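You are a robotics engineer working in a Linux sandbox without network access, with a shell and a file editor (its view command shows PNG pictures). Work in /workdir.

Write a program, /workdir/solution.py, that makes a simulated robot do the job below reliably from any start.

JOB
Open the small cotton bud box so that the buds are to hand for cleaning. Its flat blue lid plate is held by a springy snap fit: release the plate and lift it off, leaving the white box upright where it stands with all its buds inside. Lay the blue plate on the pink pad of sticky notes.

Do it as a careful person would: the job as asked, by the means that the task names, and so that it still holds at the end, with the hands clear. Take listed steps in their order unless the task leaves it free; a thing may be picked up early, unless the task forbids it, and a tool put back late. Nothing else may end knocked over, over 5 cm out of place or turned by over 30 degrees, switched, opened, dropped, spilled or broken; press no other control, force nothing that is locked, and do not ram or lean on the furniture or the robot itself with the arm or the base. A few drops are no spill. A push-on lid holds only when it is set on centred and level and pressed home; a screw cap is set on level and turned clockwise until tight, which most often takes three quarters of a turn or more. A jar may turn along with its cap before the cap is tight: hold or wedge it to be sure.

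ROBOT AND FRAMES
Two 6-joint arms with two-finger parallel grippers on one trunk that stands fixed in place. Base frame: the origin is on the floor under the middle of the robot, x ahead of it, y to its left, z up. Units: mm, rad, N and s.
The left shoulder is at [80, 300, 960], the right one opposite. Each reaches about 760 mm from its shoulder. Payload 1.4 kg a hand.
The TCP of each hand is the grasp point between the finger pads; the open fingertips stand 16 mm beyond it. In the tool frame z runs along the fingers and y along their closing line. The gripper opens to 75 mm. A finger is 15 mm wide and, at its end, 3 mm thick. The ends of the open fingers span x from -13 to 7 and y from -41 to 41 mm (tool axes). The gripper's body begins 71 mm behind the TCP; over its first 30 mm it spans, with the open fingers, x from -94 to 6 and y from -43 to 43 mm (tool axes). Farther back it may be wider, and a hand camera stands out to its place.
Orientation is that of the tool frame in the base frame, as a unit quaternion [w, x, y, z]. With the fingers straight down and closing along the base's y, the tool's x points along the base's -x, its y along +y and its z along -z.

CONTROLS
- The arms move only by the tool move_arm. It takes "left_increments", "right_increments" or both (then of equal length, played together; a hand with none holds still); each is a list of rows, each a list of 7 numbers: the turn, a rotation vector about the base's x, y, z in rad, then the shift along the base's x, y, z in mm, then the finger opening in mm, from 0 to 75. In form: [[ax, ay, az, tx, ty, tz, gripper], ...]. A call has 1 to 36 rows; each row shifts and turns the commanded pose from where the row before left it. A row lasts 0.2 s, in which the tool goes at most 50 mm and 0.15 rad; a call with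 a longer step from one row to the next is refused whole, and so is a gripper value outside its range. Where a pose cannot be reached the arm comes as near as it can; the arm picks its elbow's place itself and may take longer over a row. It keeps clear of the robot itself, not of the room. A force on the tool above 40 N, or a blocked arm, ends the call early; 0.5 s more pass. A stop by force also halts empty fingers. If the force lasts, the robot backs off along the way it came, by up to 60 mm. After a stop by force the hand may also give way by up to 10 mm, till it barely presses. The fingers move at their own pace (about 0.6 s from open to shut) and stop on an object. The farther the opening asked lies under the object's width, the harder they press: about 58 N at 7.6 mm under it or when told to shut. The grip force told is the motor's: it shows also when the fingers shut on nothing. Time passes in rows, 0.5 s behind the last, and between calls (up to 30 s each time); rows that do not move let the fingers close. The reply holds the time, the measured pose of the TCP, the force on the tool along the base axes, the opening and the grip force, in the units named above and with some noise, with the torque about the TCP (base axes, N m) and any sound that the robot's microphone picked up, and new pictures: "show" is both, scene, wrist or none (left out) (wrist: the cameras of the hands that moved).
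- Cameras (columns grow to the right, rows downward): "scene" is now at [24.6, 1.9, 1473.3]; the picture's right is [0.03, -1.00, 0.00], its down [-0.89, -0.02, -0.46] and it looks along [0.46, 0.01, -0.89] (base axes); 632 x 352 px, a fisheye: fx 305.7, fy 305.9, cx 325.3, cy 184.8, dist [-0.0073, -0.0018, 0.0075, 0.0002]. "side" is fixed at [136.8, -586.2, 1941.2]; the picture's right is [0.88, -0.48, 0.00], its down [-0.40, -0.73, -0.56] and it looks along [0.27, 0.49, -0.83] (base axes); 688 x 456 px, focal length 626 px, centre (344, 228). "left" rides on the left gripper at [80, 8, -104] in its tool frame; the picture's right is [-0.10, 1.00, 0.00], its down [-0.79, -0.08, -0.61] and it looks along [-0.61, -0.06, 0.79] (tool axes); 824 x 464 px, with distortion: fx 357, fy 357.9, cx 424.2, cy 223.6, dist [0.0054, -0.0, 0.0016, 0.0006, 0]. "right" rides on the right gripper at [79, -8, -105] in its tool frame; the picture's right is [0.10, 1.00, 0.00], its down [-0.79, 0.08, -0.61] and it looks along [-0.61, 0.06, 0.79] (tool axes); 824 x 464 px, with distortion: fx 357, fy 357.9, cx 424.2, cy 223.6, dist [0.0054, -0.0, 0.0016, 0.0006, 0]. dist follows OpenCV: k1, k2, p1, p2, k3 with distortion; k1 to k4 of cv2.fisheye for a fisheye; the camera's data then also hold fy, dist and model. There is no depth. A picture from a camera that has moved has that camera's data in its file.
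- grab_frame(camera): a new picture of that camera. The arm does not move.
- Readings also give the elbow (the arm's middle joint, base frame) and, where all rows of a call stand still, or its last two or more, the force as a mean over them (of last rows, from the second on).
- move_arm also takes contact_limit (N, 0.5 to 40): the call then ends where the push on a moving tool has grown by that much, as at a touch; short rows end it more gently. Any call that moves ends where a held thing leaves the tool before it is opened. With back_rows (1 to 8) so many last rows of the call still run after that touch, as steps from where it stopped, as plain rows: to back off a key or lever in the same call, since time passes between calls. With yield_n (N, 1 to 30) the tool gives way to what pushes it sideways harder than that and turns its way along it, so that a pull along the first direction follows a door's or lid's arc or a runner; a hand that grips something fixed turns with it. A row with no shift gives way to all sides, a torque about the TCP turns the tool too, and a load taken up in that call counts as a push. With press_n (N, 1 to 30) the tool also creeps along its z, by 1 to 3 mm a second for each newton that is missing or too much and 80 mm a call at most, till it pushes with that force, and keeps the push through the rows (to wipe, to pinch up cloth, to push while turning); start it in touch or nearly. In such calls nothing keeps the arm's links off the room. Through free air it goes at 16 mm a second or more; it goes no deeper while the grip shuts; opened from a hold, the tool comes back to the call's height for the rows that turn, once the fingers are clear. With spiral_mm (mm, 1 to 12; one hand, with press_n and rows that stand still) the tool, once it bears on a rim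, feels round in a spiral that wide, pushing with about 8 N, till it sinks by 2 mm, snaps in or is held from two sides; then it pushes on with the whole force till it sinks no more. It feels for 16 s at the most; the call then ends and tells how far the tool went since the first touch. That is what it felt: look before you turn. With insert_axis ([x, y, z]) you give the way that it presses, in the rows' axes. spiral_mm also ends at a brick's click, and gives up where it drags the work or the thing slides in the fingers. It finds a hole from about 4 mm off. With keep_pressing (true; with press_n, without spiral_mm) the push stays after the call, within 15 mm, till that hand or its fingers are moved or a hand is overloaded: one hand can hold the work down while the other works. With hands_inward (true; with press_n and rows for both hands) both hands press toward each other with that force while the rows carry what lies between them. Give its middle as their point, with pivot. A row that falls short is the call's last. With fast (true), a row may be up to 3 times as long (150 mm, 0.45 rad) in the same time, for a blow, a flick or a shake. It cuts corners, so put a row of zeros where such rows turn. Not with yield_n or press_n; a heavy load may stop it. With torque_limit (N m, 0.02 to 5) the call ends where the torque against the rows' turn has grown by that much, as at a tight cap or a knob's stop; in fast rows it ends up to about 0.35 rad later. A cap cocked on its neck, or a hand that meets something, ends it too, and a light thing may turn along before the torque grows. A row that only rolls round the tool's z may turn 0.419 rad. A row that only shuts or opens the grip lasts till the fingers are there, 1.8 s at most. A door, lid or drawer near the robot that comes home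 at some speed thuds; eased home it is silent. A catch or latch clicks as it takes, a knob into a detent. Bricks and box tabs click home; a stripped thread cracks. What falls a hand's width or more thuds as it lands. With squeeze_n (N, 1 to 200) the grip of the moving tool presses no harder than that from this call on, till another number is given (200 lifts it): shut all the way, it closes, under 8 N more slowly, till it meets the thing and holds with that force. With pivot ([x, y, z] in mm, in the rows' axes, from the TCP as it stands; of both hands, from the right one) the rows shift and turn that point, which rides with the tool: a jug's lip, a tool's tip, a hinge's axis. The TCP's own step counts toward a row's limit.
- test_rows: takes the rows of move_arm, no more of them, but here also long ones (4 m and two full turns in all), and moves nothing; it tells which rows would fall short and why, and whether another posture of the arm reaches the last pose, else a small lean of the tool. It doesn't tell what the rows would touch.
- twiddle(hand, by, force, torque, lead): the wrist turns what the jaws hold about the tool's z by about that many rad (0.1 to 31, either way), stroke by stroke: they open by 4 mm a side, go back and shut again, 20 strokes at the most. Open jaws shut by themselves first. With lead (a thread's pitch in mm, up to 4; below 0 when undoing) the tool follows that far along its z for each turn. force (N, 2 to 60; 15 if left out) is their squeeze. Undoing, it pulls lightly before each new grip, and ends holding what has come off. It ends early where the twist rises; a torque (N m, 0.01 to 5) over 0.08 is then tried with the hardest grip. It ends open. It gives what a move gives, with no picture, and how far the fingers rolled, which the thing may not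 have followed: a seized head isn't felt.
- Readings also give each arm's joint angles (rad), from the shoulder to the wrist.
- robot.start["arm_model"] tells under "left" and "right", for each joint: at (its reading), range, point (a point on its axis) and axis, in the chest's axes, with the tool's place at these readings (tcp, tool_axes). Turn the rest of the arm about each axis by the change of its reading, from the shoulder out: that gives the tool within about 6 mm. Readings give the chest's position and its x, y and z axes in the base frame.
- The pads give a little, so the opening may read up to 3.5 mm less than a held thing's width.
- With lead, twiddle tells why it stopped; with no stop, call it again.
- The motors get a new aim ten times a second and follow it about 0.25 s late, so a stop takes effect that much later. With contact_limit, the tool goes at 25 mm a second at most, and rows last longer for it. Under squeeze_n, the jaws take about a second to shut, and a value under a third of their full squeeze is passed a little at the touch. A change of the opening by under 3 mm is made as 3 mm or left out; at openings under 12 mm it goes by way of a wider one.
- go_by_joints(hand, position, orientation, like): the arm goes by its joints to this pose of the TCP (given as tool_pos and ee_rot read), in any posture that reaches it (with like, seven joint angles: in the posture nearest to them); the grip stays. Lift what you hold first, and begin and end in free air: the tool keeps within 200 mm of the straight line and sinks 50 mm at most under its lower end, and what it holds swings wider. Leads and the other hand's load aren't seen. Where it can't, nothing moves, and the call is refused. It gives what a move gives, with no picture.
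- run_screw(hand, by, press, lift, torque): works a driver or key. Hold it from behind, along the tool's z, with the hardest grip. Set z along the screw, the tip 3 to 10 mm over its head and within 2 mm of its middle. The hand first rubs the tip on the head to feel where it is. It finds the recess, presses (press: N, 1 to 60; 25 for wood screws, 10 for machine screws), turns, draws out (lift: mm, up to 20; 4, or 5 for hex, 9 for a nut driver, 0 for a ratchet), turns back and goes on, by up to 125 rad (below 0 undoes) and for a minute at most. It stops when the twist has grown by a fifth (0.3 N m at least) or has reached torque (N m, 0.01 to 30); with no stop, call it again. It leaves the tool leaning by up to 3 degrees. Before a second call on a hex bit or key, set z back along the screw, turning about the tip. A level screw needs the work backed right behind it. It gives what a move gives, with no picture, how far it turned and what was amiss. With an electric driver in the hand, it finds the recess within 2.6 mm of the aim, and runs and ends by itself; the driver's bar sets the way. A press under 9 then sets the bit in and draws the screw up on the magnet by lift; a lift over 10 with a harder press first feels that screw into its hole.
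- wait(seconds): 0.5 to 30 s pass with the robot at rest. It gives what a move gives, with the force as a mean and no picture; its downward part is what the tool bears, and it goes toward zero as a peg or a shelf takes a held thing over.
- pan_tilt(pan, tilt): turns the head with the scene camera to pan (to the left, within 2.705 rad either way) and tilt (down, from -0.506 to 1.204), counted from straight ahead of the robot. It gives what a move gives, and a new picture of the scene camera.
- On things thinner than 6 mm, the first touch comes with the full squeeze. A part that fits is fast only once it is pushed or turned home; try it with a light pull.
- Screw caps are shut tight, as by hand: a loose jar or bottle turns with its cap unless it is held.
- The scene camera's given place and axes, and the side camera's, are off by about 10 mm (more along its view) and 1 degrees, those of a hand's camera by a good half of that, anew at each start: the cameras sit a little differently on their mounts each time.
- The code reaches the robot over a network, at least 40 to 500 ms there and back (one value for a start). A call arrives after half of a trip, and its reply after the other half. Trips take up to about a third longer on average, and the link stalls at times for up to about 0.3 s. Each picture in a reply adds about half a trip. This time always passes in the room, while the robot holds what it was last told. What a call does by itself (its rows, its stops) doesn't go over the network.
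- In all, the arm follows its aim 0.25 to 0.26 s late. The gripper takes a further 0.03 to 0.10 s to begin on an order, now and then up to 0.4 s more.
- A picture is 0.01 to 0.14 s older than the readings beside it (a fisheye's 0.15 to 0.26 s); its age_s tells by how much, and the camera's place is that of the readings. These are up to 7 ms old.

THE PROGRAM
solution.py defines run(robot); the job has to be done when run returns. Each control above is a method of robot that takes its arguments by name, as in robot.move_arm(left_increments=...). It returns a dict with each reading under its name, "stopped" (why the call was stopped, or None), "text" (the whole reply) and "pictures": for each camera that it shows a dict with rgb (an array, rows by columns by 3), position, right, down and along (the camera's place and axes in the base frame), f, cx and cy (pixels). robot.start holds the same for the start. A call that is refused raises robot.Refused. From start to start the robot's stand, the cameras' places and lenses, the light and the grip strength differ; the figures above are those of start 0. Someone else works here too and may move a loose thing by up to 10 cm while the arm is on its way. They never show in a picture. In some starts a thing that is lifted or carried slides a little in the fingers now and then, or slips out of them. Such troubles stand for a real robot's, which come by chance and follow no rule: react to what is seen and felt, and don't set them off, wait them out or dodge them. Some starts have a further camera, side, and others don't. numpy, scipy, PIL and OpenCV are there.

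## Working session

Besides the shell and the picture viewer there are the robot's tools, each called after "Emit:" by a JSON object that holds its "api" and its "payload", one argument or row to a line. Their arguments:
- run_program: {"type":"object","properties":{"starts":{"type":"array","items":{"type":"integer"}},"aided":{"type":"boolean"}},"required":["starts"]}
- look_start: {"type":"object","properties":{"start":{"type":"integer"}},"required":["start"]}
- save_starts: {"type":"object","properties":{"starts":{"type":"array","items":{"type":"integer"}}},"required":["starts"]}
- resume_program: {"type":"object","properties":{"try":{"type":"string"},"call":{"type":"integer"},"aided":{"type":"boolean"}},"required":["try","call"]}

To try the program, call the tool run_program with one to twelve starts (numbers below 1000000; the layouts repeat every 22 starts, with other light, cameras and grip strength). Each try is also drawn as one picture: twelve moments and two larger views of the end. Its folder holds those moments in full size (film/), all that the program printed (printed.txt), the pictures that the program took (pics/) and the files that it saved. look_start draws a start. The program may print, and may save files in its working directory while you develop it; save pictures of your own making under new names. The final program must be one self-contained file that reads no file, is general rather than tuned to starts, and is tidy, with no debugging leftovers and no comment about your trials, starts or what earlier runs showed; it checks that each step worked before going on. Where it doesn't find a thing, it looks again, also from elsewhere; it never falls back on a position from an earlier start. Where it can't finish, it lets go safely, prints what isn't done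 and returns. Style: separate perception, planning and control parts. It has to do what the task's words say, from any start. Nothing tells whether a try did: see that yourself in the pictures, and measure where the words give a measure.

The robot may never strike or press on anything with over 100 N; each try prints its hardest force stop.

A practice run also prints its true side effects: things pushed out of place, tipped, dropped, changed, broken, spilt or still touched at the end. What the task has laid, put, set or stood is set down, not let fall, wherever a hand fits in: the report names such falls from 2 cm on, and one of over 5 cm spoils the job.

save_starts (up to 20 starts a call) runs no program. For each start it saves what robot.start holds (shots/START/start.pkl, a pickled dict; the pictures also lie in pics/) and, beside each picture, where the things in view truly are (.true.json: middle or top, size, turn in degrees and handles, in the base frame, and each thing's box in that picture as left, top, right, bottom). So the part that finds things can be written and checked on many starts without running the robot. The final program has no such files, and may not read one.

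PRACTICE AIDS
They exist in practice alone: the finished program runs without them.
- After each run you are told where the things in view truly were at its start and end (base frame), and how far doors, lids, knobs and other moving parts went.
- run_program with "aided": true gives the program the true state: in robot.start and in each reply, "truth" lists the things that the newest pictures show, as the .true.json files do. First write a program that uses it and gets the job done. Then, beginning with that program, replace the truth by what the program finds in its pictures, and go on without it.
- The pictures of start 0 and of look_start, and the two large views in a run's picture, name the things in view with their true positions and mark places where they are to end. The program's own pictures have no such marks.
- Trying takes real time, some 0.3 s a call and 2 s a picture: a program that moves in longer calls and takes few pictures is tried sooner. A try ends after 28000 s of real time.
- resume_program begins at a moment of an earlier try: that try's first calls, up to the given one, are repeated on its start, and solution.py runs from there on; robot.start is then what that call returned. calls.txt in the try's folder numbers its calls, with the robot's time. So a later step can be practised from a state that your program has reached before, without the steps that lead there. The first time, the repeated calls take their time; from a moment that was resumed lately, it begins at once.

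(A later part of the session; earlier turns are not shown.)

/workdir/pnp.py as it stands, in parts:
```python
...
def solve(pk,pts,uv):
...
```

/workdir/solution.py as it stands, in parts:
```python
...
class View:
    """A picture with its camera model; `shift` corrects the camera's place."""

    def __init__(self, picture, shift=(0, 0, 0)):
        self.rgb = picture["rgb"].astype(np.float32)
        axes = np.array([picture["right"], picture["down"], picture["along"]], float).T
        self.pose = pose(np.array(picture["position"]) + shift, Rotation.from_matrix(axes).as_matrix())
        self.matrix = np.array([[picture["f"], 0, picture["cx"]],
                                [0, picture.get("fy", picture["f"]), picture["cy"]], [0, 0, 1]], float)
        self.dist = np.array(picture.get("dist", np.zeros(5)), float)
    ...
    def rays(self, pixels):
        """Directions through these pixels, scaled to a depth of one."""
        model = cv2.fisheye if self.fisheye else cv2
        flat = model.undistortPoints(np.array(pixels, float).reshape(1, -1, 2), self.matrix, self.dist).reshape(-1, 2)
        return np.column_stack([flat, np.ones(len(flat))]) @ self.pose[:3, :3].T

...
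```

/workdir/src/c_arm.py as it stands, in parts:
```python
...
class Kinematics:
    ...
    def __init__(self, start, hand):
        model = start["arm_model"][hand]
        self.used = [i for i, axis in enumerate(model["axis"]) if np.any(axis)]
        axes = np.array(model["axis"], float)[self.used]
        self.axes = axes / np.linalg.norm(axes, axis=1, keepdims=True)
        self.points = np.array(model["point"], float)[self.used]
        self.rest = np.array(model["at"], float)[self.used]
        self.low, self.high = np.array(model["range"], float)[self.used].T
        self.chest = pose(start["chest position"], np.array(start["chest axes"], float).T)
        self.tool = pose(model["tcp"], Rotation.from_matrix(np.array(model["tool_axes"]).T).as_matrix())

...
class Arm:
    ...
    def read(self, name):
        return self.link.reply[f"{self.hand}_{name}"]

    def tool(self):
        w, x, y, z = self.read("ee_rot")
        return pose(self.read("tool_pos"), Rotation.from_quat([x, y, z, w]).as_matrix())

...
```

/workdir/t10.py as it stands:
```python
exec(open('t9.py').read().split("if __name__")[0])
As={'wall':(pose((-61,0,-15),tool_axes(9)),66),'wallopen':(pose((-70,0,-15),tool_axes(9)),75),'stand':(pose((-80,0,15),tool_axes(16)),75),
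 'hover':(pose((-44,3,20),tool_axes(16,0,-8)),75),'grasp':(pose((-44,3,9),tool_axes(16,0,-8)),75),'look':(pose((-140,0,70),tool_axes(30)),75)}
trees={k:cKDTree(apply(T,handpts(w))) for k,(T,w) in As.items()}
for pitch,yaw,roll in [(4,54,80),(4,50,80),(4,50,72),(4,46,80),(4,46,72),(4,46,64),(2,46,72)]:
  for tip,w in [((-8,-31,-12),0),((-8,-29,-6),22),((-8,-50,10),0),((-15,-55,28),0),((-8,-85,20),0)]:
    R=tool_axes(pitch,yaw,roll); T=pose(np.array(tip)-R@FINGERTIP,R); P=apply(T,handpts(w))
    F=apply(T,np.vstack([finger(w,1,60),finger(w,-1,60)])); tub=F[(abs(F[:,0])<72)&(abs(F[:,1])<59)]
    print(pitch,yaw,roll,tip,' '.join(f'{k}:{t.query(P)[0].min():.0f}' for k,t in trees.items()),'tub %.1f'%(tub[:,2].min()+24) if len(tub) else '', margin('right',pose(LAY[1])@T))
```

```bash
cd /workdir; sed -i '1s/.*/exec(open("t9.py").read().split("\\nif __name__")[0])/' t10.py; python t10.py
```

```text
{'left': (array([-2.6, -1.5,  0. , -1.5,  0. , -2.1]), array([3. , 2.1, 3.1, 1.5, 3.1, 2.1])), 'right': (array([-2.6, -1.5,  0. , -1.5,  0. , -2.1]), array([3. , 2.1, 3.1, 1.5, 3.1, 2.1]))}
4 54 80 (-8, -31, -12) wall:18 wallopen:9 stand:35 hover:22 grasp:16 look:69 tub 2.5 5
4 54 80 (-8, -29, -6) wall:17 wallopen:9 stand:29 hover:11 grasp:9 look:63 tub -2.7 0
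4 54 80 (-8, -50, 10) wall:35 wallopen:26 stand:28 hover:24 grasp:22 look:65 tub 30.0 5
4 54 80 (-15, -55, 28) wall:44 wallopen:35 stand:28 hover:22 grasp:23 look:58 tub 48.9 15
4 54 80 (-8, -85, 20) wall:66 wallopen:58 stand:57 hover:51 grasp:52 look:87  10
4 50 80 (-8, -31, -12) wall:13 wallopen:3 stand:32 hover:21 grasp:14 look:65 tub 2.1 15
4 50 80 (-8, -29, -6) wall:13 wallopen:6 stand:26 hover:9 grasp:8 look:59 tub -2.7 15
4 50 80 (-8, -50, 10) wall:29 wallopen:20 stand:23 hover:24 grasp:22 look:59 tub 29.8 15
4 50 80 (-15, -55, 28) wall:38 wallopen:29 stand:22 hover:22 grasp:23 look:51 tub 48.7 25
4 50 80 (-8, -85, 20) wall:58 wallopen:50 stand:47 hover:51 grasp:52 look:79  20
4 50 72 (-8, -31, -12) wall:15 wallopen:10 stand:36 hover:20 grasp:13 look:74 tub 3.4 15
4 50 72 (-8, -29, -6) wall:12 wallopen:5 stand:32 hover:7 grasp:5 look:68 tub -1.0 15
4 50 72 (-8, -50, 10) wall:29 wallopen:20 stand:33 hover:23 grasp:22 look:68 tub 30.3 20
4 50 72 (-15, -55, 28) wall:38 wallopen:29 stand:26 hover:21 grasp:24 look:61 tub 49.1 25
4 50 72 (-8, -85, 20) wall:58 wallopen:50 stand:52 hover:51 grasp:52 look:87  20
4 46 80 (-8, -31, -12) wall:9 wallopen:3 stand:30 hover:20 grasp:13 look:62 tub 1.6 25
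4 46 80 (-8, -29, -6) wall:6 wallopen:3 stand:24 hover:8 grasp:7 look:56 tub -3.2 25
4 46 80 (-8, -50, 10) wall:24 wallopen:14 stand:18 hover:23 grasp:22 look:54 tub 29.8 30
4 46 80 (-15, -55, 28) wall:33 wallopen:24 stand:15 hover:22 grasp:23 look:45 tub 48.7 35
4 46 80 (-8, -85, 20) wall:50 wallopen:42 stand:38 hover:51 grasp:52 look:71  35
4 46 72 (-8, -31, -12) wall:11 wallopen:7 stand:33 hover:19 grasp:12 look:70 tub 3.0 25
4 46 72 (-8, -29, -6) wall:7 wallopen:3 stand:29 hover:5 grasp:4 look:64 tub -1.4 25
4 46 72 (-8, -50, 10) wall:24 wallopen:14 stand:28 hover:23 grasp:22 look:63 tub 30.1 30
4 46 72 (-15, -55, 28) wall:33 wallopen:24 stand:19 hover:21 grasp:24 look:55 tub 49.1 35
4 46 72 (-8, -85, 20) wall:50 wallopen:42 stand:43 hover:51 grasp:52 look:80  35
4 46 64 (-8, -31, -12) wall:19 wallopen:15 stand:29 hover:18 grasp:11 look:66 tub 4.5 25
4 46 64 (-8, -29, -6) wall:13 wallopen:9 stand:25 hover:3 grasp:2 look:62 tub 1.0 25
4 46 64 (-8, -50, 10) wall:23 wallopen:14 stand:36 hover:22 grasp:21 look:71 tub 30.7 30
4 46 64 (-15, -55, 28) wall:33 wallopen:24 stand:27 hover:21 grasp:23 look:64 tub 49.3 35
4 46 64 (-8, -85, 20) wall:50 wallopen:42 stand:52 hover:51 grasp:51 look:89  35
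2 46 72 (-8, -31, -12) wall:14 wallopen:10 stand:33 hover:20 grasp:12 look:71 tub 1.9 25
2 46 72 (-8, -29, -6) wall:9 wallopen:5 stand:29 hover:5 grasp:4 look:68 tub -2.5 25
2 46 72 (-8, -50, 10) wall:24 wallopen:15 stand:31 hover:23 grasp:22 look:66 tub 29.7 30
2 46 72 (-15, -55, 28) wall:32 wallopen:22 stand:22 hover:21 grasp:24 look:58 tub 49.0 35
2 46 72 (-8, -85, 20) wall:50 wallopen:41 stand:45 hover:51 grasp:52 look:82  35
```

```bash
cd /workdir; mkdir -p old; cp src/* old/; cat > src/a_geom.py <<'E'
"""Opens the cotton bud box and lays its blue lid plate on the pink pad.

One hand (the holder) grips the box by its walls, just under the plate. The other (the prier) sets its shut
fingers against a long wall and opens them, so that the upper one lifts the plate's brim out of the snap fit
and props it up. The holder then takes the plate by its edges and lays it on the pad.
"""
from collections import namedtuple

import cv2
import numpy as np
from scipy.ndimage import map_coordinates
from scipy.optimize import least_squares
from scipy.spatial.transform import Rotation


class Setback(Exception):
    """A step did not work."""


# ---------------------------------------------------------------- geometry
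# Poses are 4 x 4 matrices; lengths are in mm. A thing's frame lies in the middle of its top face,
# with x along its length, away from the robot.

LEVEL_TOOL = np.array([[0., 0., 1.], [0., 1., 0.], [-1., 0., 0.]])  # fingers ahead, camera below
FINGERTIP = np.array([5.0, 0.0, 16.0])  # midway between the fingers' corners on the camera's side (tool frame)
TIP_THICKNESS = 2.6
OPEN = 75.0


def pose(position=(0, 0, 0), rotation=np.eye(3)):
    result = np.eye(4)
    result[:3, :3], result[:3, 3] = rotation, position
    return result


def turn(vector):
    return Rotation.from_rotvec(vector).as_matrix()


def turn_between(start, end):
    """Rotation vector, in the outer frame, that leads from one pose to another."""
    return Rotation.from_matrix(end[:3, :3] @ start[:3, :3].T).as_rotvec()


def apply(frame, points):
    return np.asarray(points, float) @ frame[:3, :3].T + frame[:3, 3]


def within(frame, points):
    """Points of the outer frame, as seen from a pose."""
    return (np.asarray(points, float) - frame[:3, 3]) @ frame[:3, :3]


def nudged(frame, shift=(0, 0, 0), spin=(0, 0, 0)):
    """The pose shifted along, and turned in place about, the outer frame's axes."""
    return pose(frame[:3, 3] + shift, turn(spin) @ frame[:3, :3])


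def levelled(frame):
    return pose(frame[:3, 3], turn([0, 0, np.arctan2(frame[1, 0], frame[0, 0])]))


def distance(first, second):
    return np.linalg.norm(first[:3, 3] - second[:3, 3])


def tip_pose(position, pitch, yaw=0.0, roll=0.0):
    """Tool pose with the fingertips at a place. Degrees: pitch below the level, yaw to the left, roll."""
    axes = Rotation.from_euler("ZYX", [yaw, pitch, roll], degrees=True).as_matrix() @ LEVEL_TOOL
    return pose(position - axes @ FINGERTIP, axes)


def block_corners(size):
    length, width, height = size
    return np.array([(a * length / 2, b * width / 2, z) for z in (0, -height)
                     for a, b in ((-1, -1), (1, -1), (1, 1), (-1, 1))])


E
cat > src/b_perc.py <<'E'
# -------------------------------------------------------------- perception

class View:
    """A picture with its camera model; `shift` corrects the camera's place."""

    def __init__(self, picture, shift=(0, 0, 0)):
        self.rgb = picture["rgb"].astype(np.float32)
        self.light = cv2.GaussianBlur(self.rgb.mean(2), (0, 0), 0.7)
        self.cast = np.median((self.rgb[..., 1] + 12) / (self.rgb[..., 0] + 12))  # usual green over red
        axes = np.array([picture["right"], picture["down"], picture["along"]], float).T
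        self.pose = pose(np.array(picture["position"]) + shift, Rotation.from_matrix(axes).as_matrix())
        self.eye = self.pose[:3, 3]
        self.matrix = np.array([[picture["f"], 0, picture["cx"]],
                                [0, picture.get("fy", picture["f"]), picture["cy"]], [0, 0, 1]], float)
        self.dist = np.array(picture.get("dist", np.zeros(5)), float)
        self.lens = cv2.fisheye if picture.get("model") == "fisheye" else cv2

    def project(self, points):
        local = within(self.pose, np.atleast_2d(points))[None]
        return self.lens.projectPoints(local, np.zeros(3), np.zeros(3), self.matrix, self.dist)[0].reshape(-1, 2)

    def rays(self, pixels):
        """Directions through these pixels, scaled to a depth of one."""
        flat = self.lens.undistortPoints(np.array(pixels, float).reshape(1, -1, 2), self.matrix, self.dist)
        return np.insert(flat.reshape(-1, 2), 2, 1, axis=1) @ self.pose[:3, :3].T

    def blueness(self):
        """Log of green over red, counted from the picture's cast; about 0.5 on the lid, in light or shade."""
        return np.log((self.rgb[..., 1] + 12) / (self.rgb[..., 0] + 12) / self.cast)

    def pinkness(self):
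        """Excess of red over the picture's cast, as a share of its brightest red; about 0.3 on the pad."""
        return (self.rgb[..., 0] - self.rgb[..., 1] / self.cast) / np.percentile(self.rgb[..., 0], 99.5)


Thing = namedtuple("Thing", "name size colour level")
LID = Thing("blue plate", (92.0, 68.0, 1.5), View.blueness, 0.2)
PAD = Thing("pink pad", (76.0, 76.0, 10.0), View.pinkness, 0.15)
LID_FRONT, LID_SIDE = -LID.size[0] / 2, LID.size[1] / 2
LID_HEIGHT = 4.5   # with the dark plug under the plate
BOX_HEIGHT = 24.0  # with the lid on
BOX_WIDTH = 66.0
WORK_SPACE = np.array([[300, -550, 680], [950, 550, 1080]])


def sample(image, pixels):
    return map_coordinates(image, [pixels[..., 1], pixels[..., 0]], order=1, mode="nearest")


def patches(colour, level, least_area):
    """Pixel lists of the connected patches in which a colour map exceeds a level."""
    mask = (cv2.GaussianBlur(colour, (0, 0), 0.8) > level).astype(np.uint8)
    count, labels, stats, _ = cv2.connectedComponentsWithStats(mask)
    return [np.argwhere(labels == i)[:, ::-1].astype(float) for i in range(1, count)
            if stats[i, cv2.CC_STAT_AREA] >= least_area]


def spot(view, thing):
    """Rough pose of a level thing anywhere in a view from above, or None. Its size tells its distance."""
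    colour, (length, width, _) = thing.colour(view), thing.size
    found = []
    for pixels in patches(colour, thing.level, 80):
        rays = view.rays(pixels)
        if rays[:, 2].max() > -0.1 or pixels.min() < 1 or np.any(pixels.max(0) > np.array(colour.shape[::-1]) - 2):
            continue
        flat = np.float32(1000 * rays[:, :2] / -rays[:, 2:])
        middle, sides, angle = cv2.minAreaRect(flat)
        if sides[0] < sides[1]:
            sides, angle = sides[::-1], angle + 90
        solid = len(pixels) / (cv2.contourArea(cv2.convexHull(np.float32(pixels))) + 1)
        square = cv2.contourArea(cv2.convexHull(flat)) / (sides[0] * sides[1] + 1e-6)
        stretch = abs(np.log(sides[0] / (sides[1] + 1e-6) * width / length))
        if solid < 0.7 or square < 0.8 or stretch > 0.3:
            continue
        period = 90 if length == width else 180
        yaw = np.radians((angle + period / 2) % period - period / 2)
        place = view.eye + np.sqrt(length * width / (sides[0] * sides[1])) * np.r_[middle, -1000]
        if np.all((WORK_SPACE[0] < place) & (place < WORK_SPACE[1])):
            found.append((square - stretch + np.median(sample(colour, pixels)), pose(place, turn([0, 0, yaw]))))
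    return max(found, key=lambda entry: entry[0])[1] if found else None


def varied(guess, view, change):
    """A thing's pose when the camera is off by a turn (rad) and the thing's place by a shift."""
    rotation = turn(change[:3])
    return pose(view.eye + rotation @ (guess[:3, 3] - view.eye) + change[3:], rotation @ guess[:3, :3])


def visible_corners(view, frame, size):
    """Corners of those faces of a block that face the camera, save its underside."""
    eye, corners = within(frame, view.eye), block_corners(size)
    facing = (corners[:, :2] * np.sign(eye[:2]) > 0) & (np.abs(eye[:2]) > np.array(size[:2]) / 2)
    keep = facing.any(1) | ((corners[:, 2] == 0) & (eye[2] > 0))
    return corners[keep] if keep.any() else corners


def fit_extent(view, pixels, size, guess, spread):
    """Change of a block's pose that makes it reach as far as a patch in all directions, and the misfit in pixels."""
    angles = np.linspace(0, 2 * np.pi, 24, endpoint=False)
    directions = np.array([np.cos(angles), np.sin(angles)])
    extent = (pixels @ directions).max(0) + 0.5

    def misfit(change):
        frame = varied(guess, view, change)
        return (view.project(apply(frame, visible_corners(view, frame, size))) @ directions).max(0) - extent

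    change = least_squares(lambda c: np.r_[misfit(c), c / spread], np.zeros(6), x_scale=spread).x
    return change, np.sqrt(np.mean(misfit(change) ** 2))


def outline_samples(view, frame, size):
    """Points (block frame) along a block's outline in the picture, with their outward normals and weights."""
    corners = visible_corners(view, frame, size)
    pixels = view.project(apply(frame, corners))
    hull = cv2.convexHull(pixels.astype(np.float32), returnPoints=False).ravel()
    points, normals, weights = [], [], []
    for a, b in zip(hull, np.roll(hull, -1)):
        along = pixels[b] - pixels[a]
        length = np.linalg.norm(along)
        if not 1.5 < length < 2000:
            continue
        normal = np.array([along[1], -along[0]]) / length
        normal *= np.sign(normal @ (pixels[a] - pixels.mean(0)))
        for part in np.linspace(3 / length, 1 - 3 / length, int(length / 3)) if length > 12 else [0.5]:
            points.append(corners[a] + part * (corners[b] - corners[a]))
            normals.append(normal)
            weights.append(1.0 if length > 12 else 2.5)
    return np.array(points), np.array(normals), np.array(weights)


def fit_outline(view, colour, thing, guess, change, spread):
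    """Refines a change of pose on the colour edges round a thing. Also gives the share of its outline found."""
    smooth = cv2.GaussianBlur(colour, (0, 0), 0.7)
    dark = 0.3 * np.median(view.light)
    for reach in (5.0, 3.5, 2.5, 2.5):
        frame = varied(guess, view, change)
        points, normals, weights = outline_samples(view, frame, thing.size)
        if len(points) < 10:
            return change, 0.0
        pixels = view.project(apply(frame, points))
        steps = np.arange(-reach, reach + 0.01, 0.25)
        lines = pixels[:, None] + steps[None, :, None] * normals[:, None]
        fall = sample(smooth, lines - normals[:, None]) - sample(smooth, lines + normals[:, None])
        crest = np.clip(fall - 0.6 * fall.max(1, keepdims=True), 0, None) + 1e-9
        edges = pixels + normals * ((crest * steps).sum(1) / crest.sum(1))[:, None]
        behind_finger = sample(view.light, pixels + 5 * normals) < dark
        in_picture = np.all((pixels > 3) & (pixels < np.array(colour.shape[::-1]) - 4), axis=1)
        good = (fall.max(1) > 0.6 * thing.level) & ~behind_finger & in_picture
        if good.sum() < 10:
            return change, 0.0

        def misfit(c):
            return ((view.project(apply(varied(guess, view, c), points[good])) - edges[good]) * normals[good]).sum(1)

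        def cost(c):
            error = misfit(c)
            return np.r_[weights[good] * error / np.sqrt(1 + np.abs(error) / 0.7), c / spread]

        change = least_squares(cost, change, x_scale=spread).x
    return change, np.sum(np.abs(misfit(change)) < 1.0) / len(points)


def locate(view, thing, guess, degrees, millimetres):
    """Pose of a thing that is expected within so much of a guess, or None."""
    colour = thing.colour(view)
    spread = np.r_[np.radians(np.broadcast_to(degrees, 3)), np.full(3, millimetres)]
    span = np.ptp(view.project(apply(guess, block_corners(thing.size))), axis=0).max()
    best, best_share = None, 0.55
    for pixels in patches(colour, thing.level, span):
        if not 0.45 * span < np.ptp(pixels, axis=0).max() < 2.2 * span:
            continue
        change, error = fit_extent(view, pixels, thing.size, guess, spread)
        if error < 2 + 0.04 * span:
            change, share = fit_outline(view, colour, thing, guess, change, spread)
            if share > best_share:
                best, best_share = varied(guess, view, change), share
    return best


def front_corners(view, pixels):
    """The two ends of the lid's front face in a patch that shows the lid from below, or None."""
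    columns = np.unique(pixels[:, 0])
    upper = np.array([pixels[pixels[:, 0] == column, 1].max() for column in columns])  # the camera hangs upside down
    keep = np.ones(len(columns), bool)
    for _ in range(4):
        line = np.polyfit(columns[keep], upper[keep], 1)
        error = np.abs(np.polyval(line, columns) - upper)
        keep = error <= max(np.percentile(error, 70), 1.0)
    if np.median(error) > 1:
        return None
    tint = view.rgb[..., 1] - view.cast * view.rgb[..., 0]
    along = np.arange(columns[0] - 8, columns[-1] + 8, 0.25)
    depths = np.arange(-4, 1.1, 0.5)
    strip = sample(tint, np.stack(np.broadcast_arrays(along, np.polyval(line, along) + depths[:, None]), axis=-1))
    across = np.convolve(strip.mean(1), np.ones(3), "same")
    middle = np.clip(np.argmax(across), 2, len(depths) - 3)
    profile = np.convolve(strip[middle - 2:middle + 3].mean(0), np.ones(5) / 5, "same")
    ends = []
    for places, values in ((along, profile), (along[::-1], profile[::-1])):
        ends.append(places[np.argmax(values > 0.5 * np.median(values[48:100]))])
    return np.column_stack([ends, np.polyval(line, ends) + depths[middle]])


def front_edge(view, guess, leeway):
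    """The lid's pose, with its place and roll measured from its front face; None if it is not near the guess."""
    ends = np.array([[LID_FRONT, side * LID_SIDE, -LID.size[2] / 2] for side in (-1, 1)])
    span = np.ptp(view.project(apply(guess, ends))[:, 0])
    ahead = guess[:3, 0]
    for pixels in sorted(patches(view.blueness(), 1.25 * LID.level, span), key=len, reverse=True):
        corners = front_corners(view, pixels) if 0.7 * span < np.ptp(pixels[:, 0]) < 1.4 * span else None
        if corners is None:
            continue
        rays = view.rays(corners)
        rays /= (rays @ ahead)[:, None]
        across = rays[1] - rays[0]
        middle = view.eye + rays.mean(0) * LID.size[1] / np.linalg.norm(across)
        across *= np.sign(across @ guess[:3, 1]) / np.linalg.norm(across)
        axes = np.column_stack([ahead, across, np.cross(ahead, across)])
        found = pose(middle - axes @ ends.mean(0), axes)
        if np.linalg.norm(middle - apply(guess, ends.mean(0))) < leeway:
            return found
    return None


def plug_shows(view, lid):
    """Whether the lid's dark plug is seen under its front edge, rather than the box's white wall."""
    def light(depth):
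        return sample(view.light, view.project(apply(lid, [(LID_FRONT, y, -depth) for y in range(-24, 25, 2)])))

    return np.median(light(LID_HEIGHT) / np.percentile(view.light, 70)) < 0.55


def camera_shift(view, tool, opening):
    """How far a hand camera sits from its given place (tool axes), told by where it sees the fingertips."""
    half = np.array([0, (opening + TIP_THICKNESS) / 2, 0])
    rays = []
    for tip in (FINGERTIP - half, FINGERTIP + half):
        expected, root = view.project(apply(tool, [tip, tip - [8, 0, 30]]))
        outward = (expected - root) / np.linalg.norm(expected - root)
        corner = np.int32(expected) - 55
        window = view.light[corner[1]:corner[1] + 110, corner[0]:corner[0] + 110]
        finger, behind = np.percentile(window, [3, 70])
        dark = patches(-window, -(finger + behind) / 2, 150)
        if behind < 1.6 * finger or not dark:
            return None
        pixels = max(dark, key=len) + corner
        reach = pixels @ outward
        end = pixels[reach > reach.max() - 2.0]
        if np.ptp(end, axis=0).max() > 14:
            return None
        rays.append(view.rays([end.mean(0) + 1.2 * outward])[0] @ tool[:3, :3])
    depths = np.linalg.lstsq(np.column_stack([-rays[0], rays[1]]), 2 * half, rcond=None)[0]
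    shift = FINGERTIP - (depths[0] * rays[0] + depths[1] * rays[1]) / 2 - within(tool, view.eye)
    return shift if np.linalg.norm(shift) < 30 else None


E
cat > t11.py <<'E'
import pickle,glob,json
for f in 'a_geom b_perc'.split(): exec(open(f'src/{f}.py').read())
np.set_printoptions(precision=1,suppress=True,linewidth=170)
def load(p):
    j=json.load(open(p[:-4]+'.json')); j['rgb']=cv2.imread(p)[...,::-1]; return j
def rot(T): return np.degrees(turn_between(np.eye(4),T))
d=pickle.load(open('runs/017_start0/al.pkl','rb')); sh=d['shift']; print(sh)
S=pickle.load(open('runs/018_start0/state.pkl','rb')); LA=S['kw']['LA']; print(LA[:3,3],rot(LA))
for p in sorted(glob.glob('runs/017_start0/pics/*left.png')+glob.glob('runs/02[34]_start0/pics/*left.png')):
    j=load(p); v0=View(j); 
    cam=np.array([[-0.10,1,0],[-0.79,-0.08,-0.61],[-0.61,-0.06,0.79]]).T; R=v0.pose[:3,:3]@np.linalg.inv(cam)
    v=View(j,R@sh); f=front_edge(v,LA,40)
    if f is None: print(p,None); continue
    li=lambda depth: np.median(sample(v.light,v.project(apply(f,[(LID_FRONT,y,-depth) for y in range(-24,25,2)]))))/np.percentile(v.light,70)
    print(p[5:],within(LA,f[:3,3]),rot(f),'cam z %.0f'%within(LA,v.eye)[2],' '.join('%.2f'%li(x) for x in (0.7,2,3,4,5,6,8,10,14)))
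for k in (2,3,5,6,8):
    d=pickle.load(open(f'runs/025_start{k}/p1.pkl','rb')); v=View(d['pic'],d['tool'][:3,:3]@d['shift']); y=70 if k in(3,6) else 20
    P=locate(v,PAD,pose((530,y,810)),(5,5,8),40); f=front_edge(v,pose((680,y,934)),60)
    print(k,None if P is None else (P[:3,3],rot(P)),None if f is None else (f[:3,3],rot(f)))
E
python t11.py
```

```text
[-6.3  1.5 -6.3]
[681.4  69.2 949.5] [-5.1 -1.6  1.2]
017_start0/pics/134_left.png [22.5 -8.6 -3.9] [-4.2 -1.6  1.2] cam z -53 0.42 0.53 0.94 0.92 0.93 0.90 0.86 0.80 0.70
017_start0/pics/142_left.png [24.9 -5.4 -4.2] [-4.  -1.6  1.2] cam z -42 0.53 0.57 0.97 0.95 0.95 0.94 0.89 0.86 0.74
017_start0/pics/149_left.png [26.1 -5.  -2.6] [-4.1 -1.6  1.2] cam z -40 0.52 0.55 0.94 0.93 0.93 0.90 0.88 0.85 0.73
017_start0/pics/156_left.png [24.2 -6.9 -2.9] [-4.  -1.6  1.2] cam z -43 0.52 0.56 0.95 0.94 0.93 0.92 0.88 0.85 0.72
017_start0/pics/163_left.png [24.6 -4.9 -3.4] [-4.1 -1.6  1.2] cam z -44 0.50 0.57 0.98 0.95 0.93 0.92 0.86 0.83 0.71
017_start0/pics/180_left.png [22.9  6.6  1.5] [-0.1 -1.5  1.2] cam z -24 0.32 0.37 0.33 0.38 0.42 0.44 0.48 0.50 0.53
runs/023_start0/pics/100_left.png None
023_start0/pics/105_left.png [7.2 2.6 2.9] [-4.7 -1.6  1.2] cam z -70 0.34 0.26 0.65 0.87 0.86 0.82 0.76 0.73 0.59
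runs/023_start0/pics/109_left.png None
023_start0/pics/113_left.png [3.8 3.9 8.4] [-10.7  -1.6   1.1] cam z -70 0.34 0.24 0.24 0.22 0.21 0.21 0.21 0.66 0.85
023_start0/pics/117_left.png [13.5  4.7 11.9] [-15.3  -1.7   1. ] cam z -70 0.28 0.22 0.22 0.21 0.17 0.16 0.25 0.80 0.81
023_start0/pics/122_left.png [1.8 3.3 8.1] [-18.6  -1.7   1. ] cam z -70 0.34 0.23 0.23 0.22 0.16 0.16 0.32 0.34 0.76
023_start0/pics/129_left.png [4.5 4.9 6.6] [-9.6 -1.6  1.1] cam z -70 0.39 0.23 0.23 0.22 0.21 0.25 0.23 0.54 0.65
024_start0/pics/120_left.png [ 2.5 10.6  8.7] [-11.3  -1.6   1.1] cam z -68 0.35 0.26 0.25 0.24 0.22 0.21 0.21 0.85 0.88
024_start0/pics/128_left.png [21.1 12.2 10.2] [-4.4 -1.6  1.2] cam z -23 0.45 0.35 0.39 0.28 0.28 0.30 0.45 0.47 0.69
runs/024_start0/pics/136_left.png None
runs/024_start0/pics/141_left.png None
runs/024_start0/pics/144_left.png None
runs/024_start0/pics/151_left.png None
2 (array([531.6,   4.4, 825.7]), array([-3.5, -3.4,  0. ])) None
3 None None
5 (array([532.4,  16.1, 811.8]), array([-0.2, -0. , -1.1])) (array([683.6,  14.1, 936.2]), array([-0.3,  0. ,  0. ]))
6 None None
8 None (array([688.6,  15.6, 925.1]), array([0.4, 0. , 0. ]))
```

```bash
cd /workdir; cat > src/c_arm.py <<'E'
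# ----------------------------------------------------------------- control

class Kinematics:
    """The six moving joints of one arm, from the robot's own model of it."""

    def __init__(self, start, hand):
        model = start["arm_model"][hand]
        self.used = [i for i, axis in enumerate(model["axis"]) if np.any(axis)]
        axes = np.array(model["axis"], float)[self.used]
        self.axes = axes / np.linalg.norm(axes, axis=1, keepdims=True)
        self.points = np.array(model["point"], float)[self.used]
        self.rest = np.array(model["at"], float)[self.used]
        self.low, self.high = np.array(model["range"], float)[self.used].T
        self.chest = pose(start["chest position"], np.array(start["chest axes"], float).T)
        self.tool = pose(model["tcp"], Rotation.from_matrix(np.array(model["tool_axes"]).T).as_matrix())

    def forward(self, angles):
        """Tool pose and its Jacobian."""
        frame, axes, points = self.chest, [], []
        for axis, point, rotation in zip(self.axes, self.points, turn(self.axes * (angles - self.rest)[:, None])):
            axes.append(frame[:3, :3] @ axis)
            points.append(apply(frame, point))
            frame = frame @ pose(point - rotation @ point, rotation)
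        frame = frame @ self.tool
        return frame, np.vstack([np.cross(axes, frame[:3, 3] - np.array(points)).T, np.array(axes).T])

    def inverse(self, target, angles):
        """Joint angles for a tool pose, sought from the given ones, and how far off they leave it."""
        scale = np.array([1, 1, 1, 200, 200, 200.0])
        for _ in range(40):
            frame, jacobian = self.forward(angles)
            error = scale * np.r_[target[:3, 3] - frame[:3, 3], turn_between(frame, target)]
            if np.linalg.norm(error) < 0.01:
                break
            jacobian = scale[:, None] * jacobian
            step = np.linalg.solve(jacobian.T @ jacobian + 4 * np.eye(6), jacobian.T @ error)
            angles = np.clip(angles + step * min(1, 0.3 / np.abs(step).max()), self.low, self.high)
        return angles, np.linalg.norm(error)


class Link:
    """The robot, with its newest readings and all that its microphone has heard."""

    def __init__(self, robot):
        self.robot, self.reply, self.sounds = robot, robot.start, []

    def call(self, name, **arguments):
        self.reply = {**self.reply, "stopped": None, **getattr(self.robot, name)(**arguments)}
        for line in self.reply["text"].splitlines():
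            if line.startswith("heard:"):
                self.sounds += line.replace(",", " ").split()[1:]
        return self.reply

    def look_round(self, pan, tilt):
        self.call("pan_tilt", pan=pan, tilt=tilt)
        self.call("wait", seconds=0.5)
        return View(self.call("grab_frame", camera="scene")["pictures"]["scene"])


class Arm:
    """One arm with its gripper and camera. Each joint is commanded ahead by as much as its friction holds it back."""

    FRICTION = np.array([4.5, 17.0, 11.0, 10.0, 7.0, 3.0]) / 1000  # rad
    STIFFNESS = np.array([80.0, 80.0, 80.0, 10.0, 10.0, 10.0])     # N m / rad

    def __init__(self, link, hand):
        self.link, self.hand = link, hand
        self.side = 1 if hand == "left" else -1
        self.model = Kinematics(link.reply, hand)
        self.command = self.tool()
        self.opening = OPEN
        self.camera_shift = np.zeros(3)
        self.lag = np.array([-self.FRICTION, self.FRICTION])

    def read(self, name):
        return self.link.reply[f"{self.hand}_{name}"]

    def tool(self):
        w, x, y, z = self.read("ee_rot")
        return pose(self.read("tool_pos"), Rotation.from_quat([x, y, z, w]).as_matrix())

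    def tip(self):
        return apply(self.tool(), FINGERTIP)

    def angles(self, frame):
        return self.model.inverse(frame, np.array(self.read("joint angles"))[self.model.used])[0]

    def look(self):
        picture = self.link.call("grab_frame", camera=self.hand)["pictures"][self.hand]
        return View(picture, self.tool()[:3, :3] @ self.camera_shift)

    def send(self, commands, **options):
        """Plays commanded poses, one a row."""
        rows, last = [], self.command
        for command in commands:
            spin, shift = turn_between(last, command), command[:3, 3] - last[:3, 3]
            parts = int(max(np.linalg.norm(spin) / 0.145, np.linalg.norm(shift) / 48)) + 1
            rows += [[*map(float, spin / parts), *map(float, shift / parts), self.opening]] * parts
            last = command
        for first in range(0, len(rows), 36):
            reply = self.link.call("move_arm", **{f"{self.hand}_increments": rows[first:first + 36]}, **options)
            if reply["stopped"]:
                self.command = self.tool()
                raise Setback(f"the {self.hand} arm was stopped ({reply['stopped']})")
        self.command = last

    def joint_path(self, target, step):
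        """Joint angles along the straight way from where the tool is to a pose; None if it leaves the arm's reach."""
        start = self.tool()
        path = [self.angles(start)]
        shift, spin = target[:3, 3] - start[:3, 3], turn_between(start, target)
        count = int(max(np.linalg.norm(shift), 250 * np.linalg.norm(spin)) / step) + 1
        for part in np.arange(1, count + 1) / count:
            angles, error = self.model.inverse(nudged(start, part * shift, part * spin), path[-1])
            if error > 1:
                return None
            path.append(angles)
        return np.array(path)

    def can_reach(self, target, spare=10.0):
        return self.joint_path(nudged(target, (spare, 0, 0)), 40) is not None

    def move(self, target, step=25.0, free=True):
        """Straight to a pose, `step` mm a row. A move through free air also tells how far the joints lag."""
        path = self.joint_path(target, step)
        if path is None:
            raise Setback(f"the {self.hand} hand cannot reach {np.round(target[:3, 3])}")
        side, commands = np.zeros(6), []
        for before, angles in zip(path, path[1:]):
            side = np.clip(side + (angles - before) / 0.0012, -1, 1)
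            commands.append(self.model.forward(angles + self.lag.mean(0) + side * (self.lag[1] - self.lag[0]) / 2)[0])
        self.send(commands + commands[-1:])
        if free:
            self.learn_lag(path[0], side)

    def learn_lag(self, before, side):
        angles = self.angles(self.tool())
        behind = self.angles(self.command) - angles
        for joint in np.flatnonzero(np.abs(side) == 1):
            index = int(side[joint] > 0)
            surprise = behind[joint] - self.lag[index, joint]
            moved = (angles[joint] - before[joint]) * side[joint] > 0.001
            if moved or surprise * side[joint] > 0:
                self.lag[index, joint] += np.clip(0.6 * surprise, -0.006, 0.006)

    def reach(self, target, step=25.0, tolerance=1.0, tries=4, free=True):
        """Moves, and corrects until the tool is read at the pose; a degree counts as 1.5 mm."""
        for _ in range(tries):
            tool = self.tool()
            if max(distance(tool, target), 86 * np.linalg.norm(turn_between(tool, target))) < tolerance:
                break
            self.move(target, step, free)
            step = min(step, 4.0)

    def bear(self, target, force=(0, 0, 0), moment=(0, 0, 0)):
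        """Commands a pose plus what makes the soft joints press there (N and N m, base axes)."""
        angles = self.angles(target)
        give = self.model.forward(angles)[1].T @ np.r_[np.array(force) / 1000, moment] / self.STIFFNESS
        start, end = self.angles(self.command), angles + self.lag.mean(0) + give
        self.send([self.model.forward(start + (end - start) * part)[0] for part in np.linspace(0, 1, 5)[1:]])

    def relax(self):
        self.bear(self.tool())

    def grip(self, opening, squeeze=200, rows=1):
        """Sets the fingers; gives the opening that they come to."""
        self.opening = float(opening)
        self.send([self.command] * rows, squeeze_n=squeeze)
        return self.read("grip_width")


E
cat > src/d_plan.py <<'E'
# ---------------------------------------------------------------- planning
# Places are those of the fingertips. Unless told otherwise, they are in the frame of the thing worked on.
# `side` is 1 for the left hand and -1 for the right one.

HEAD_POSES = [(0.0, 0.85), (0.4, 0.85), (-0.4, 0.85), (0.0, 0.6), (0.0, 1.1)]
WALL_GRIP_X = LID_FRONT + 4.0  # the tapered fingers reach the walls and still pass under the plate's corners
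PLATE_GRIP = np.array([LID_FRONT + 16.0, 0.0, -6.0])
LEVEL_PITCH = 16.0  # leaves the hand camera hanging under the fingers, in front of what the box stands on
STEEP_PITCH = 42.0  # keeps the hand camera above the desk
PRY_X, PRY_Z = -2.0, -13.0


def choose_holder(lid):
    """The left hand holds, unless the box stands on the robot's right."""
    return "left" if lid[1, 3] > -40 else "right"


def rest_poses(side):
    """Base frame: the way up from the start, and poses aside of the work that show the fingertips against the wall."""
    way_up = tip_pose((421, 300 * side, 963), 70)
    return way_up, [tip_pose((574, 227 * side, 1071), pitch, yaw * side) for pitch, yaw in ((15, -10), (8, 5), (20, -20))]


def first_reachable(arm, targets):
    for target in targets:
        if arm.can_reach(target):
            return target
    raise Setback(f"the {arm.hand} hand cannot reach {np.round(targets[-1][:3, 3])}")


def viewpoints(frame, places):
    """Poses from which the hand camera sees a thing, each turned towards it. A place is (back, aside, up, pitch)."""
    return [levelled(frame) @ tip_pose((-back, aside, up), pitch, -np.degrees(np.arctan2(aside, back + 130)))
            for back, aside, up, pitch in places]


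def far_views(frame):
    return viewpoints(frame, [(180, 0, 80, 42), (180, 0, 60, 35), (170, 50, 70, 38), (170, -50, 70, 38), (220, 0, 40, 28)])


def near_views(frame):
    return viewpoints(frame, [(115, 0, 55, 33), (125, 0, 55, 28), (125, 25, 55, 28), (125, -25, 55, 28)])


def desk_views(frame):
    return viewpoints(frame, [(75, 0, 65, 48), (90, 0, 75, 52), (80, 35, 70, 48), (80, -35, 70, 48), (110, 0, 90, 45)])


def pry_poses(prier, lid):
    """Gives the prier's pose for a place (along the box, out from its middle, up): the fingers lie one above
    the other and point as squarely at the long wall as the arm's reach allows."""
    def poser(pitch, yaw, roll):
        return lambda x, out, z: tip_pose((x, out * prier.side, z), pitch, -yaw * prier.side, -roll * prier.side)

    for angles in ((4, 54, 76), (4, 50, 72), (4, 46, 68), (4, 42, 62)):
        if prier.can_reach(lid @ poser(*angles)(PRY_X, LID_SIDE - 4, PRY_Z)):
            return poser(*angles)
    raise Setback("the box's long wall is out of reach")


def pry_views(prier, lid):
    side = prier.side
    return [levelled(lid) @ tip_pose((x, out * side, z), 12, -48 * side, -75 * side)
            for x, out, z in ((-70, 90, 85), (-55, 62, 50), (-80, 100, 60), (-60, 110, 100))]


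E
cat > src/e_job.py <<'E'
# --------------------------------------------------------------------- job

class Job:
    ATTEMPTS = 6
    NARROWEST = 58.0  # the opening asked for in each grip

    def __init__(self, robot):
        self.link = Link(robot)
        self.arms = {hand: Arm(self.link, hand) for hand in ("left", "right")}
        self.holder = self.prier = None
        self.pad = None

    def latched(self):
        """The snap fit pops as it lets go, and snaps as it takes again."""
        heard = [sound for sound in self.link.sounds if sound in ("pop", "snap")]
        return heard[-1:] != ["pop"]

    def holding(self):
        return LID.size[1] - 4 < self.holder.read("grip_width") < LID.size[1] + 3

    # Looking

    def survey(self, thing):
        for pan, tilt in HEAD_POSES:
            found = spot(self.link.look_round(pan, tilt), thing)
            if found is not None:
                return found
        return None

    def inspect(self, arm, thing, guess, views, degrees, millimetres):
        """A thing's pose as this hand sees it, from the first of the views that shows it."""
        for target in views:
            if arm.can_reach(target, 0):
                arm.move(target)
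                found = locate(arm.look(), thing, guess, degrees, millimetres)
                if found is not None:
                    return found
        raise Setback(f"the {arm.hand} hand's camera does not find the {thing.name}")

    def line_up(self, lid, relative, leeway):
        """Brings the holder to a pose in the lid's frame, guided by the lid's front edge. Gives the lid's pose."""
        for _ in range(5):
            self.holder.reach(lid @ relative, 8, tries=2)
            lid = self.measure(lid, leeway)
            off = within(lid, self.holder.tool()[:3, 3]) - relative[:3, 3]
            if abs(off[1]) < 0.9 and np.linalg.norm(off) < 2.0:
                break
        return lid

    def measure(self, lid, leeway):
        found = front_edge(self.holder.look(), lid, leeway)
        if found is None:
            raise Setback("the plate's front edge is not where it was")
        return found

    # Getting ready and getting clear

    def raise_arms(self):
        for arm in self.arms.values():
            way_up, rests = rest_poses(arm.side)
            arm.move(way_up)
            for rest in rests:
                arm.move(rest)
                shift = camera_shift(arm.look(), arm.tool(), arm.read("grip_width"))
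                if shift is not None:
                    arm.camera_shift = shift
                    break

    def withdraw(self, arm):
        """Back along the fingers, up, and aside."""
        rest = rest_poses(arm.side)[1][0]
        if distance(arm.tool(), rest) < 30:
            return
        arm.move(nudged(arm.tool(), -40 * arm.tool()[:3, 2] + (0, 0, 8)), 8, free=False)
        arm.move(nudged(arm.tool(), (-20, 0, max(990 - arm.tip()[2], 0) / 2)), 15)
        arm.move(rest)

    # Releasing the plate

    def sight_with_prier(self, lid):
        """The lid as the prier sees it, and the prier's poses for it. Leaves the prier waiting beside the box."""
        prier = self.prier
        prier.grip(0)
        lid = self.inspect(prier, LID, lid, pry_views(prier, lid), (5, 5, 5), 25)
        lid = self.inspect(prier, LID, lid, pry_views(prier, lid)[1:], (2, 2, 2), 8)
        poser = pry_poses(prier, lid)
        views = [lid @ poser(PRY_X - 10, out, z) for out, z in ((55, 30), (62, 42), (70, 55))]
        lid = self.inspect(prier, LID, lid, views, (2, 2, 2), 6)
        prier.move(lid @ poser(PRY_X, 105, 25))
        return lid, poser

    def grip_walls(self, lid):
        """Grips the box at its near end by the walls alone. Gives the lid's pose before and after."""
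        holder = self.holder
        lid = self.line_up(lid, tip_pose((LID_FRONT - 24, 0, 8), 12), 22)
        before = lid = self.line_up(lid, tip_pose((LID_FRONT - 10, 0, 5 - BOX_HEIGHT), 9), 12)
        x = WALL_GRIP_X
        for _ in range(6):
            holder.reach(lid @ tip_pose((x, 0, -BOX_HEIGHT), 9), 3, 0.8, free=False)
            lid = self.measure(lid, 12)
            width = holder.grip(self.NARROWEST, 12, rows=4)
            if BOX_WIDTH - 1.4 < width < BOX_WIDTH + 0.3 and holder.grip(self.NARROWEST - 3, rows=3) > BOX_WIDTH - 2.2:
                return before, lid
            x = within(lid, holder.tip())[0] + (-2.0 if width > BOX_WIDTH else 1.5)
            holder.grip(OPEN)
            lid = self.measure(lid, 12)
        raise Setback("the fingers get no hold on the box's walls")

    def hold_down(self, lid):
        """Leans the box on its support, most of all on the side that is to be pried."""
        ahead = lid[:3, 0] * -self.prier.side
        self.holder.bear(nudged(self.holder.tool(), spin=np.radians(2) * ahead), (0, 0, -4), 0.16 * ahead)

    def touch_wall(self, lid, poser, out, press):
        """Moves the prier's fingertips in from `out` until the wall holds them back by `press`. Gives their place."""
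        prier = self.prier
        prier.reach(lid @ poser(PRY_X, out, PRY_Z), 4, 1.5, tries=2, free=False)
        start = prier.command
        begin = within(lid, prier.tip())[1] * prier.side
        for travel in np.arange(3, 26, 2):
            prier.send([nudged(start, -travel * prier.side * lid[:3, 1])] * 2)
            out = within(lid, prier.tip())[1] * prier.side
            if travel - (begin - out) > press and out < LID_SIDE + 5:
                break
        return out

    def pry(self, lid, poser):
        """Opens the prier's fingers under the brim until the plate pops and stands propped up."""
        prier = self.prier
        prier.move(lid @ poser(PRY_X, 70, 8), 15)
        prier.reach(lid @ poser(PRY_X, LID_SIDE + 13, 0), 8, 2.0, tries=2)
        out = LID_SIDE + 10
        for press in (4.0, 6.0, 8.0):
            out = self.touch_wall(lid, poser, out, press) + 8
            for opening in (5, 9, 13, 17, 21):
                prier.grip(opening)
                if not self.latched():
                    prier.grip(opening + 4)
                    prier.grip(opening + 8)
                    return
            prier.move(nudged(prier.tool(), 8 * prier.side * lid[:3, 1]), 4, free=False)
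            prier.grip(0)
        raise Setback("the snap fit does not let go")

    def release(self, lid):
        """Frees the plate and lets go of the box. Gives the pose of the plate, which rests on the prier."""
        prier_lid, poser = self.sight_with_prier(lid)
        lid = self.inspect(self.holder, LID, lid, near_views(lid), (2, 2, 4), 10)
        before, lid = self.grip_walls(lid)
        self.hold_down(lid)
        self.pry(prier_lid @ pose(within(before, lid[:3, 3])), poser)
        self.prier.relax()
        self.holder.relax()
        self.holder.grip(OPEN)
        self.holder.move(nudged(self.holder.tool(), apply(pose(rotation=lid[:3, :3]), (-18, 0, 4))), 4, free=False)
        return lid

    # Moving the plate

    def take_from_box(self, lid):
        """Takes the loose plate by its edges and lifts it, making sure that the box stays behind."""
        holder = self.holder
        lid = self.line_up(lid, tip_pose((LID_FRONT - 12, 0, 20), LEVEL_PITCH), 25)
        lid = self.line_up(lid, tip_pose(PLATE_GRIP + (0, 0, 12), LEVEL_PITCH), 10)
        holder.reach(lid @ tip_pose(PLATE_GRIP, LEVEL_PITCH), 3, tries=2, free=False)
        lid = self.measure(lid, 10)
        holder.grip(self.NARROWEST, 14, rows=4)
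        if not self.holding():
            raise Setback("the fingers missed the plate")
        gripped = holder.tool()
        holder.reach(nudged(gripped, (0, 0, 14)), 4, 2.0, tries=2)
        held = holder.tool() @ np.linalg.inv(gripped) @ lid
        if not plug_shows(holder.look(), self.measure(held, 15)):
            holder.reach(gripped, 4, tries=2, free=False)
            self.link.sounds.append("snap")
            raise Setback("the box came along with the plate")
        holder.move(levelled(lid) @ tip_pose(PLATE_GRIP + (0, 0, 35), LEVEL_PITCH), 6)
        self.withdraw(self.prier)
        holder.move(levelled(lid) @ tip_pose((-170, 0, 25), LEVEL_PITCH + 8), 15)

    def lay(self):
        """Lowers the plate onto the pad; under a light squeeze it tips level as its far end lands."""
        holder = self.holder
        self.pad = pad = self.inspect(holder, PAD, self.pad, desk_views(self.pad), (5, 5, 10), 45)
        self.pad = pad = self.inspect(holder, PAD, pad, desk_views(pad), (2, 2, 3), 10)
        if not self.holding():
            raise Setback("the plate slipped out of the fingers")
        holder.reach(pad @ tip_pose((PLATE_GRIP[0], 0, 48), STEEP_PITCH), 8, 2.0)
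        holder.grip(self.NARROWEST, 6, rows=2)
        holder.reach(pad @ tip_pose((PLATE_GRIP[0], 0, -1), STEEP_PITCH), 4, 2.0, tries=3, free=False)
        holder.grip(OPEN, rows=2)
        holder.move(pad @ tip_pose((PLATE_GRIP[0] - 25, 0, 20), STEEP_PITCH), 5, free=False)

    def check(self):
        lid = self.inspect(self.holder, LID, self.pad @ pose((0, 0, LID_HEIGHT)), desk_views(self.pad), (3, 3, 6), 15)
        if np.abs(within(self.pad, lid[:3, 3]) - (0, 0, LID_HEIGHT)).max() > 16:
            raise Setback("the plate does not lie on the pad")

    def attempt(self):
        lid, self.pad = self.survey(LID), self.survey(PAD)
        if lid is None or self.pad is None:
            raise Setback("not seen")
        holder = choose_holder(lid)
        self.holder, self.prier = self.arms[holder], self.arms["right" if holder == "left" else "left"]
        self.holder.grip(OPEN)
        lid = self.inspect(self.holder, LID, lid, far_views(lid), (6, 6, 10), 45)
        lid = self.release(lid)
        self.take_from_box(lid)
        self.lay()
        self.check()
        self.withdraw(self.holder)


def run(robot):
    job = Job(robot)
    job.raise_arms()
    try:
        job.attempt()
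    except Setback as setback:
        print(setback)
E
cat > src/z_dev.py <<'E'


# ======== development only
import pickle, functools
np.set_printoptions(precision=1,suppress=True,linewidth=170)
DEV=dict(n=0,level=VERBOSE)
def ypr(T):
    y,p,r=Rotation.from_matrix(T[:3,:3]@LEVEL_TOOL.T).as_euler('ZYX',degrees=True); return np.array([p,y,r])
def rot(T): return np.degrees(turn_between(np.eye(4),T))
def log(*a):
    with open('log.txt','a') as f: print(*a,file=f)
def truth(link):
    if not DEV.get('aided'): return ''
    r=link.robot.grab_frame(camera='side' if DEV['side'] else 'scene'); DEV['n']+=1
    tr=r.get('truth') or []
    if isinstance(tr,dict): tr=tr.get('things',[])
    nm={'cotton bud box':'box','cotton bud box lid':'lid','beige toner tub':'tub','sticky notes':'pad'}
    return ' | '.join(f"{nm[t['name']]} {[int(c) for c in t['centre']]} y{t.get('yaw'):.0f} t{t.get('tilt')}" for t in sorted(tr,key=lambda t:t['name']) if t['name'] in nm)
def wrap(owner,name,after):
    f=getattr(owner,name) if owner is not None else globals()[name]
    def g(*a,**k):
        try: r=f(*a,**k)
        except Setback as e:
            log(f'  !! {name}: {e}'); raise
        after(r,*a,**k); return r
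    if owner is None: globals()[name]=g
    else: setattr(owner,name,g)
def _init(r,job,robot):
    DEV.update(job=job,aided='truth' in robot.start,side='side' in robot.start['pictures'])
wrap(Job,'__init__',_init)
def _call(r,link,name,**k):
    DEV['n']+=1
    for l in r['text'].splitlines():
        if l.startswith('heard'): log('   ',l)
wrap(Link,'call',_call)
def stamp(): return f"#{DEV['n']} t{DEV['job'].link.reply['time_s']:.0f}"
def _step(name,tr=True):
    def after(r,job,*a,**k): log(f'== {name} {stamp()}',truth(job.link) if tr and DEV['level'] else '')
    wrap(Job,name,after)
for n in 'raise_arms sight_with_prier grip_walls hold_down touch_wall pry release take_from_box take_from_desk lay check withdraw find_pad'.split():
    if hasattr(Job,n): _step(n,n not in('raise_arms','sight_with_prier','withdraw'))
def _loc(r,view,thing,guess,*a):
    DEV.setdefault('views',[]).append((DEV['n'],thing.name,guess,view.pose))
    log(f"  locate {thing.name} {stamp()}",None if r is None else f'{r[:3,3]} {rot(r)} moved {within(guess,r[:3,3])}')
    if r is not None: DEV['frame']=r
    pickle.dump(DEV['views'],open('views.pkl','wb'))
wrap(None,'locate',_loc)
wrap(None,'spot',lambda r,view,thing: log(f"  spot {thing.name}",None if r is None else f'{r[:3,3]} {rot(r)}'))
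wrap(None,'camera_shift',lambda r,*a: log('  shift',r))
def _fe(r,view,guess,leeway):
    DEV.setdefault('views',[]).append((DEV['n'],'edge',guess,view.pose)); pickle.dump(DEV['views'],open('views.pkl','wb'))
    A=DEV['job'].holder
    if r is None: log(f'  edge {stamp()} None'); return
    DEV['frame']=r
    log(f"  edge {stamp()} moved {within(guess,r[:3,3])} roll {rot(r)[0]:.1f} tip {within(r,A.tip())} {ypr(np.linalg.inv(r)@A.tool())}")
wrap(None,'front_edge',_fe)
def _plug(r,view,lid):
    li=lambda d: np.median(sample(view.light,view.project(apply(lid,[(LID_FRONT,y,-d) for y in range(-24,25,2)]))))/np.percentile(view.light,70)
    log('  plug',r,' '.join('%.2f'%li(x) for x in (0.7,2,3,4,5,6,8,10,14)))
wrap(None,'plug_shows',_plug)
def _grip(r,arm,opening,*a,**k):
    job=DEV['job']
    log(f"  grip {arm.hand} {opening} -> {r} g{arm.read('grip_force')} {stamp()} tip {arm.tip()}",truth(arm.link) if DEV['level']>1 else '')
wrap(Arm,'grip',_grip)
_tw=Job.touch_wall
def touch_wall(job,lid,*a):
    send=job.prier.send
    def s(*x,**k):
        send(*x,**k); log(f"    B {within(lid,job.prier.tip())} cmd {within(lid,apply(job.prier.command,FINGERTIP))} {ypr(np.linalg.inv(lid)@job.prier.tool())} A {job.holder.tip()}",truth(job.link) if DEV['level']>2 else '')
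    job.prier.send=s
    try: return _tw(job,lid,*a)
    finally: del job.prier.send
Job.touch_wall=touch_wall
E
cat > mk.sh <<'E'
# mk.sh [verbosity | final]
cd /workdir; cat src/a_geom.py src/b_perc.py src/c_arm.py src/d_plan.py src/e_job.py > solution.py
if [ "$1" != final ]; then sed "s/VERBOSE/${1:-1}/" src/z_dev.py >> solution.py; [ -n "$2" ] && cat $2 >> solution.py; fi
python -c "import ast;ast.parse(open('solution.py').read());import solution"
E
sh mk.sh 3
```

```text
(no output)
```

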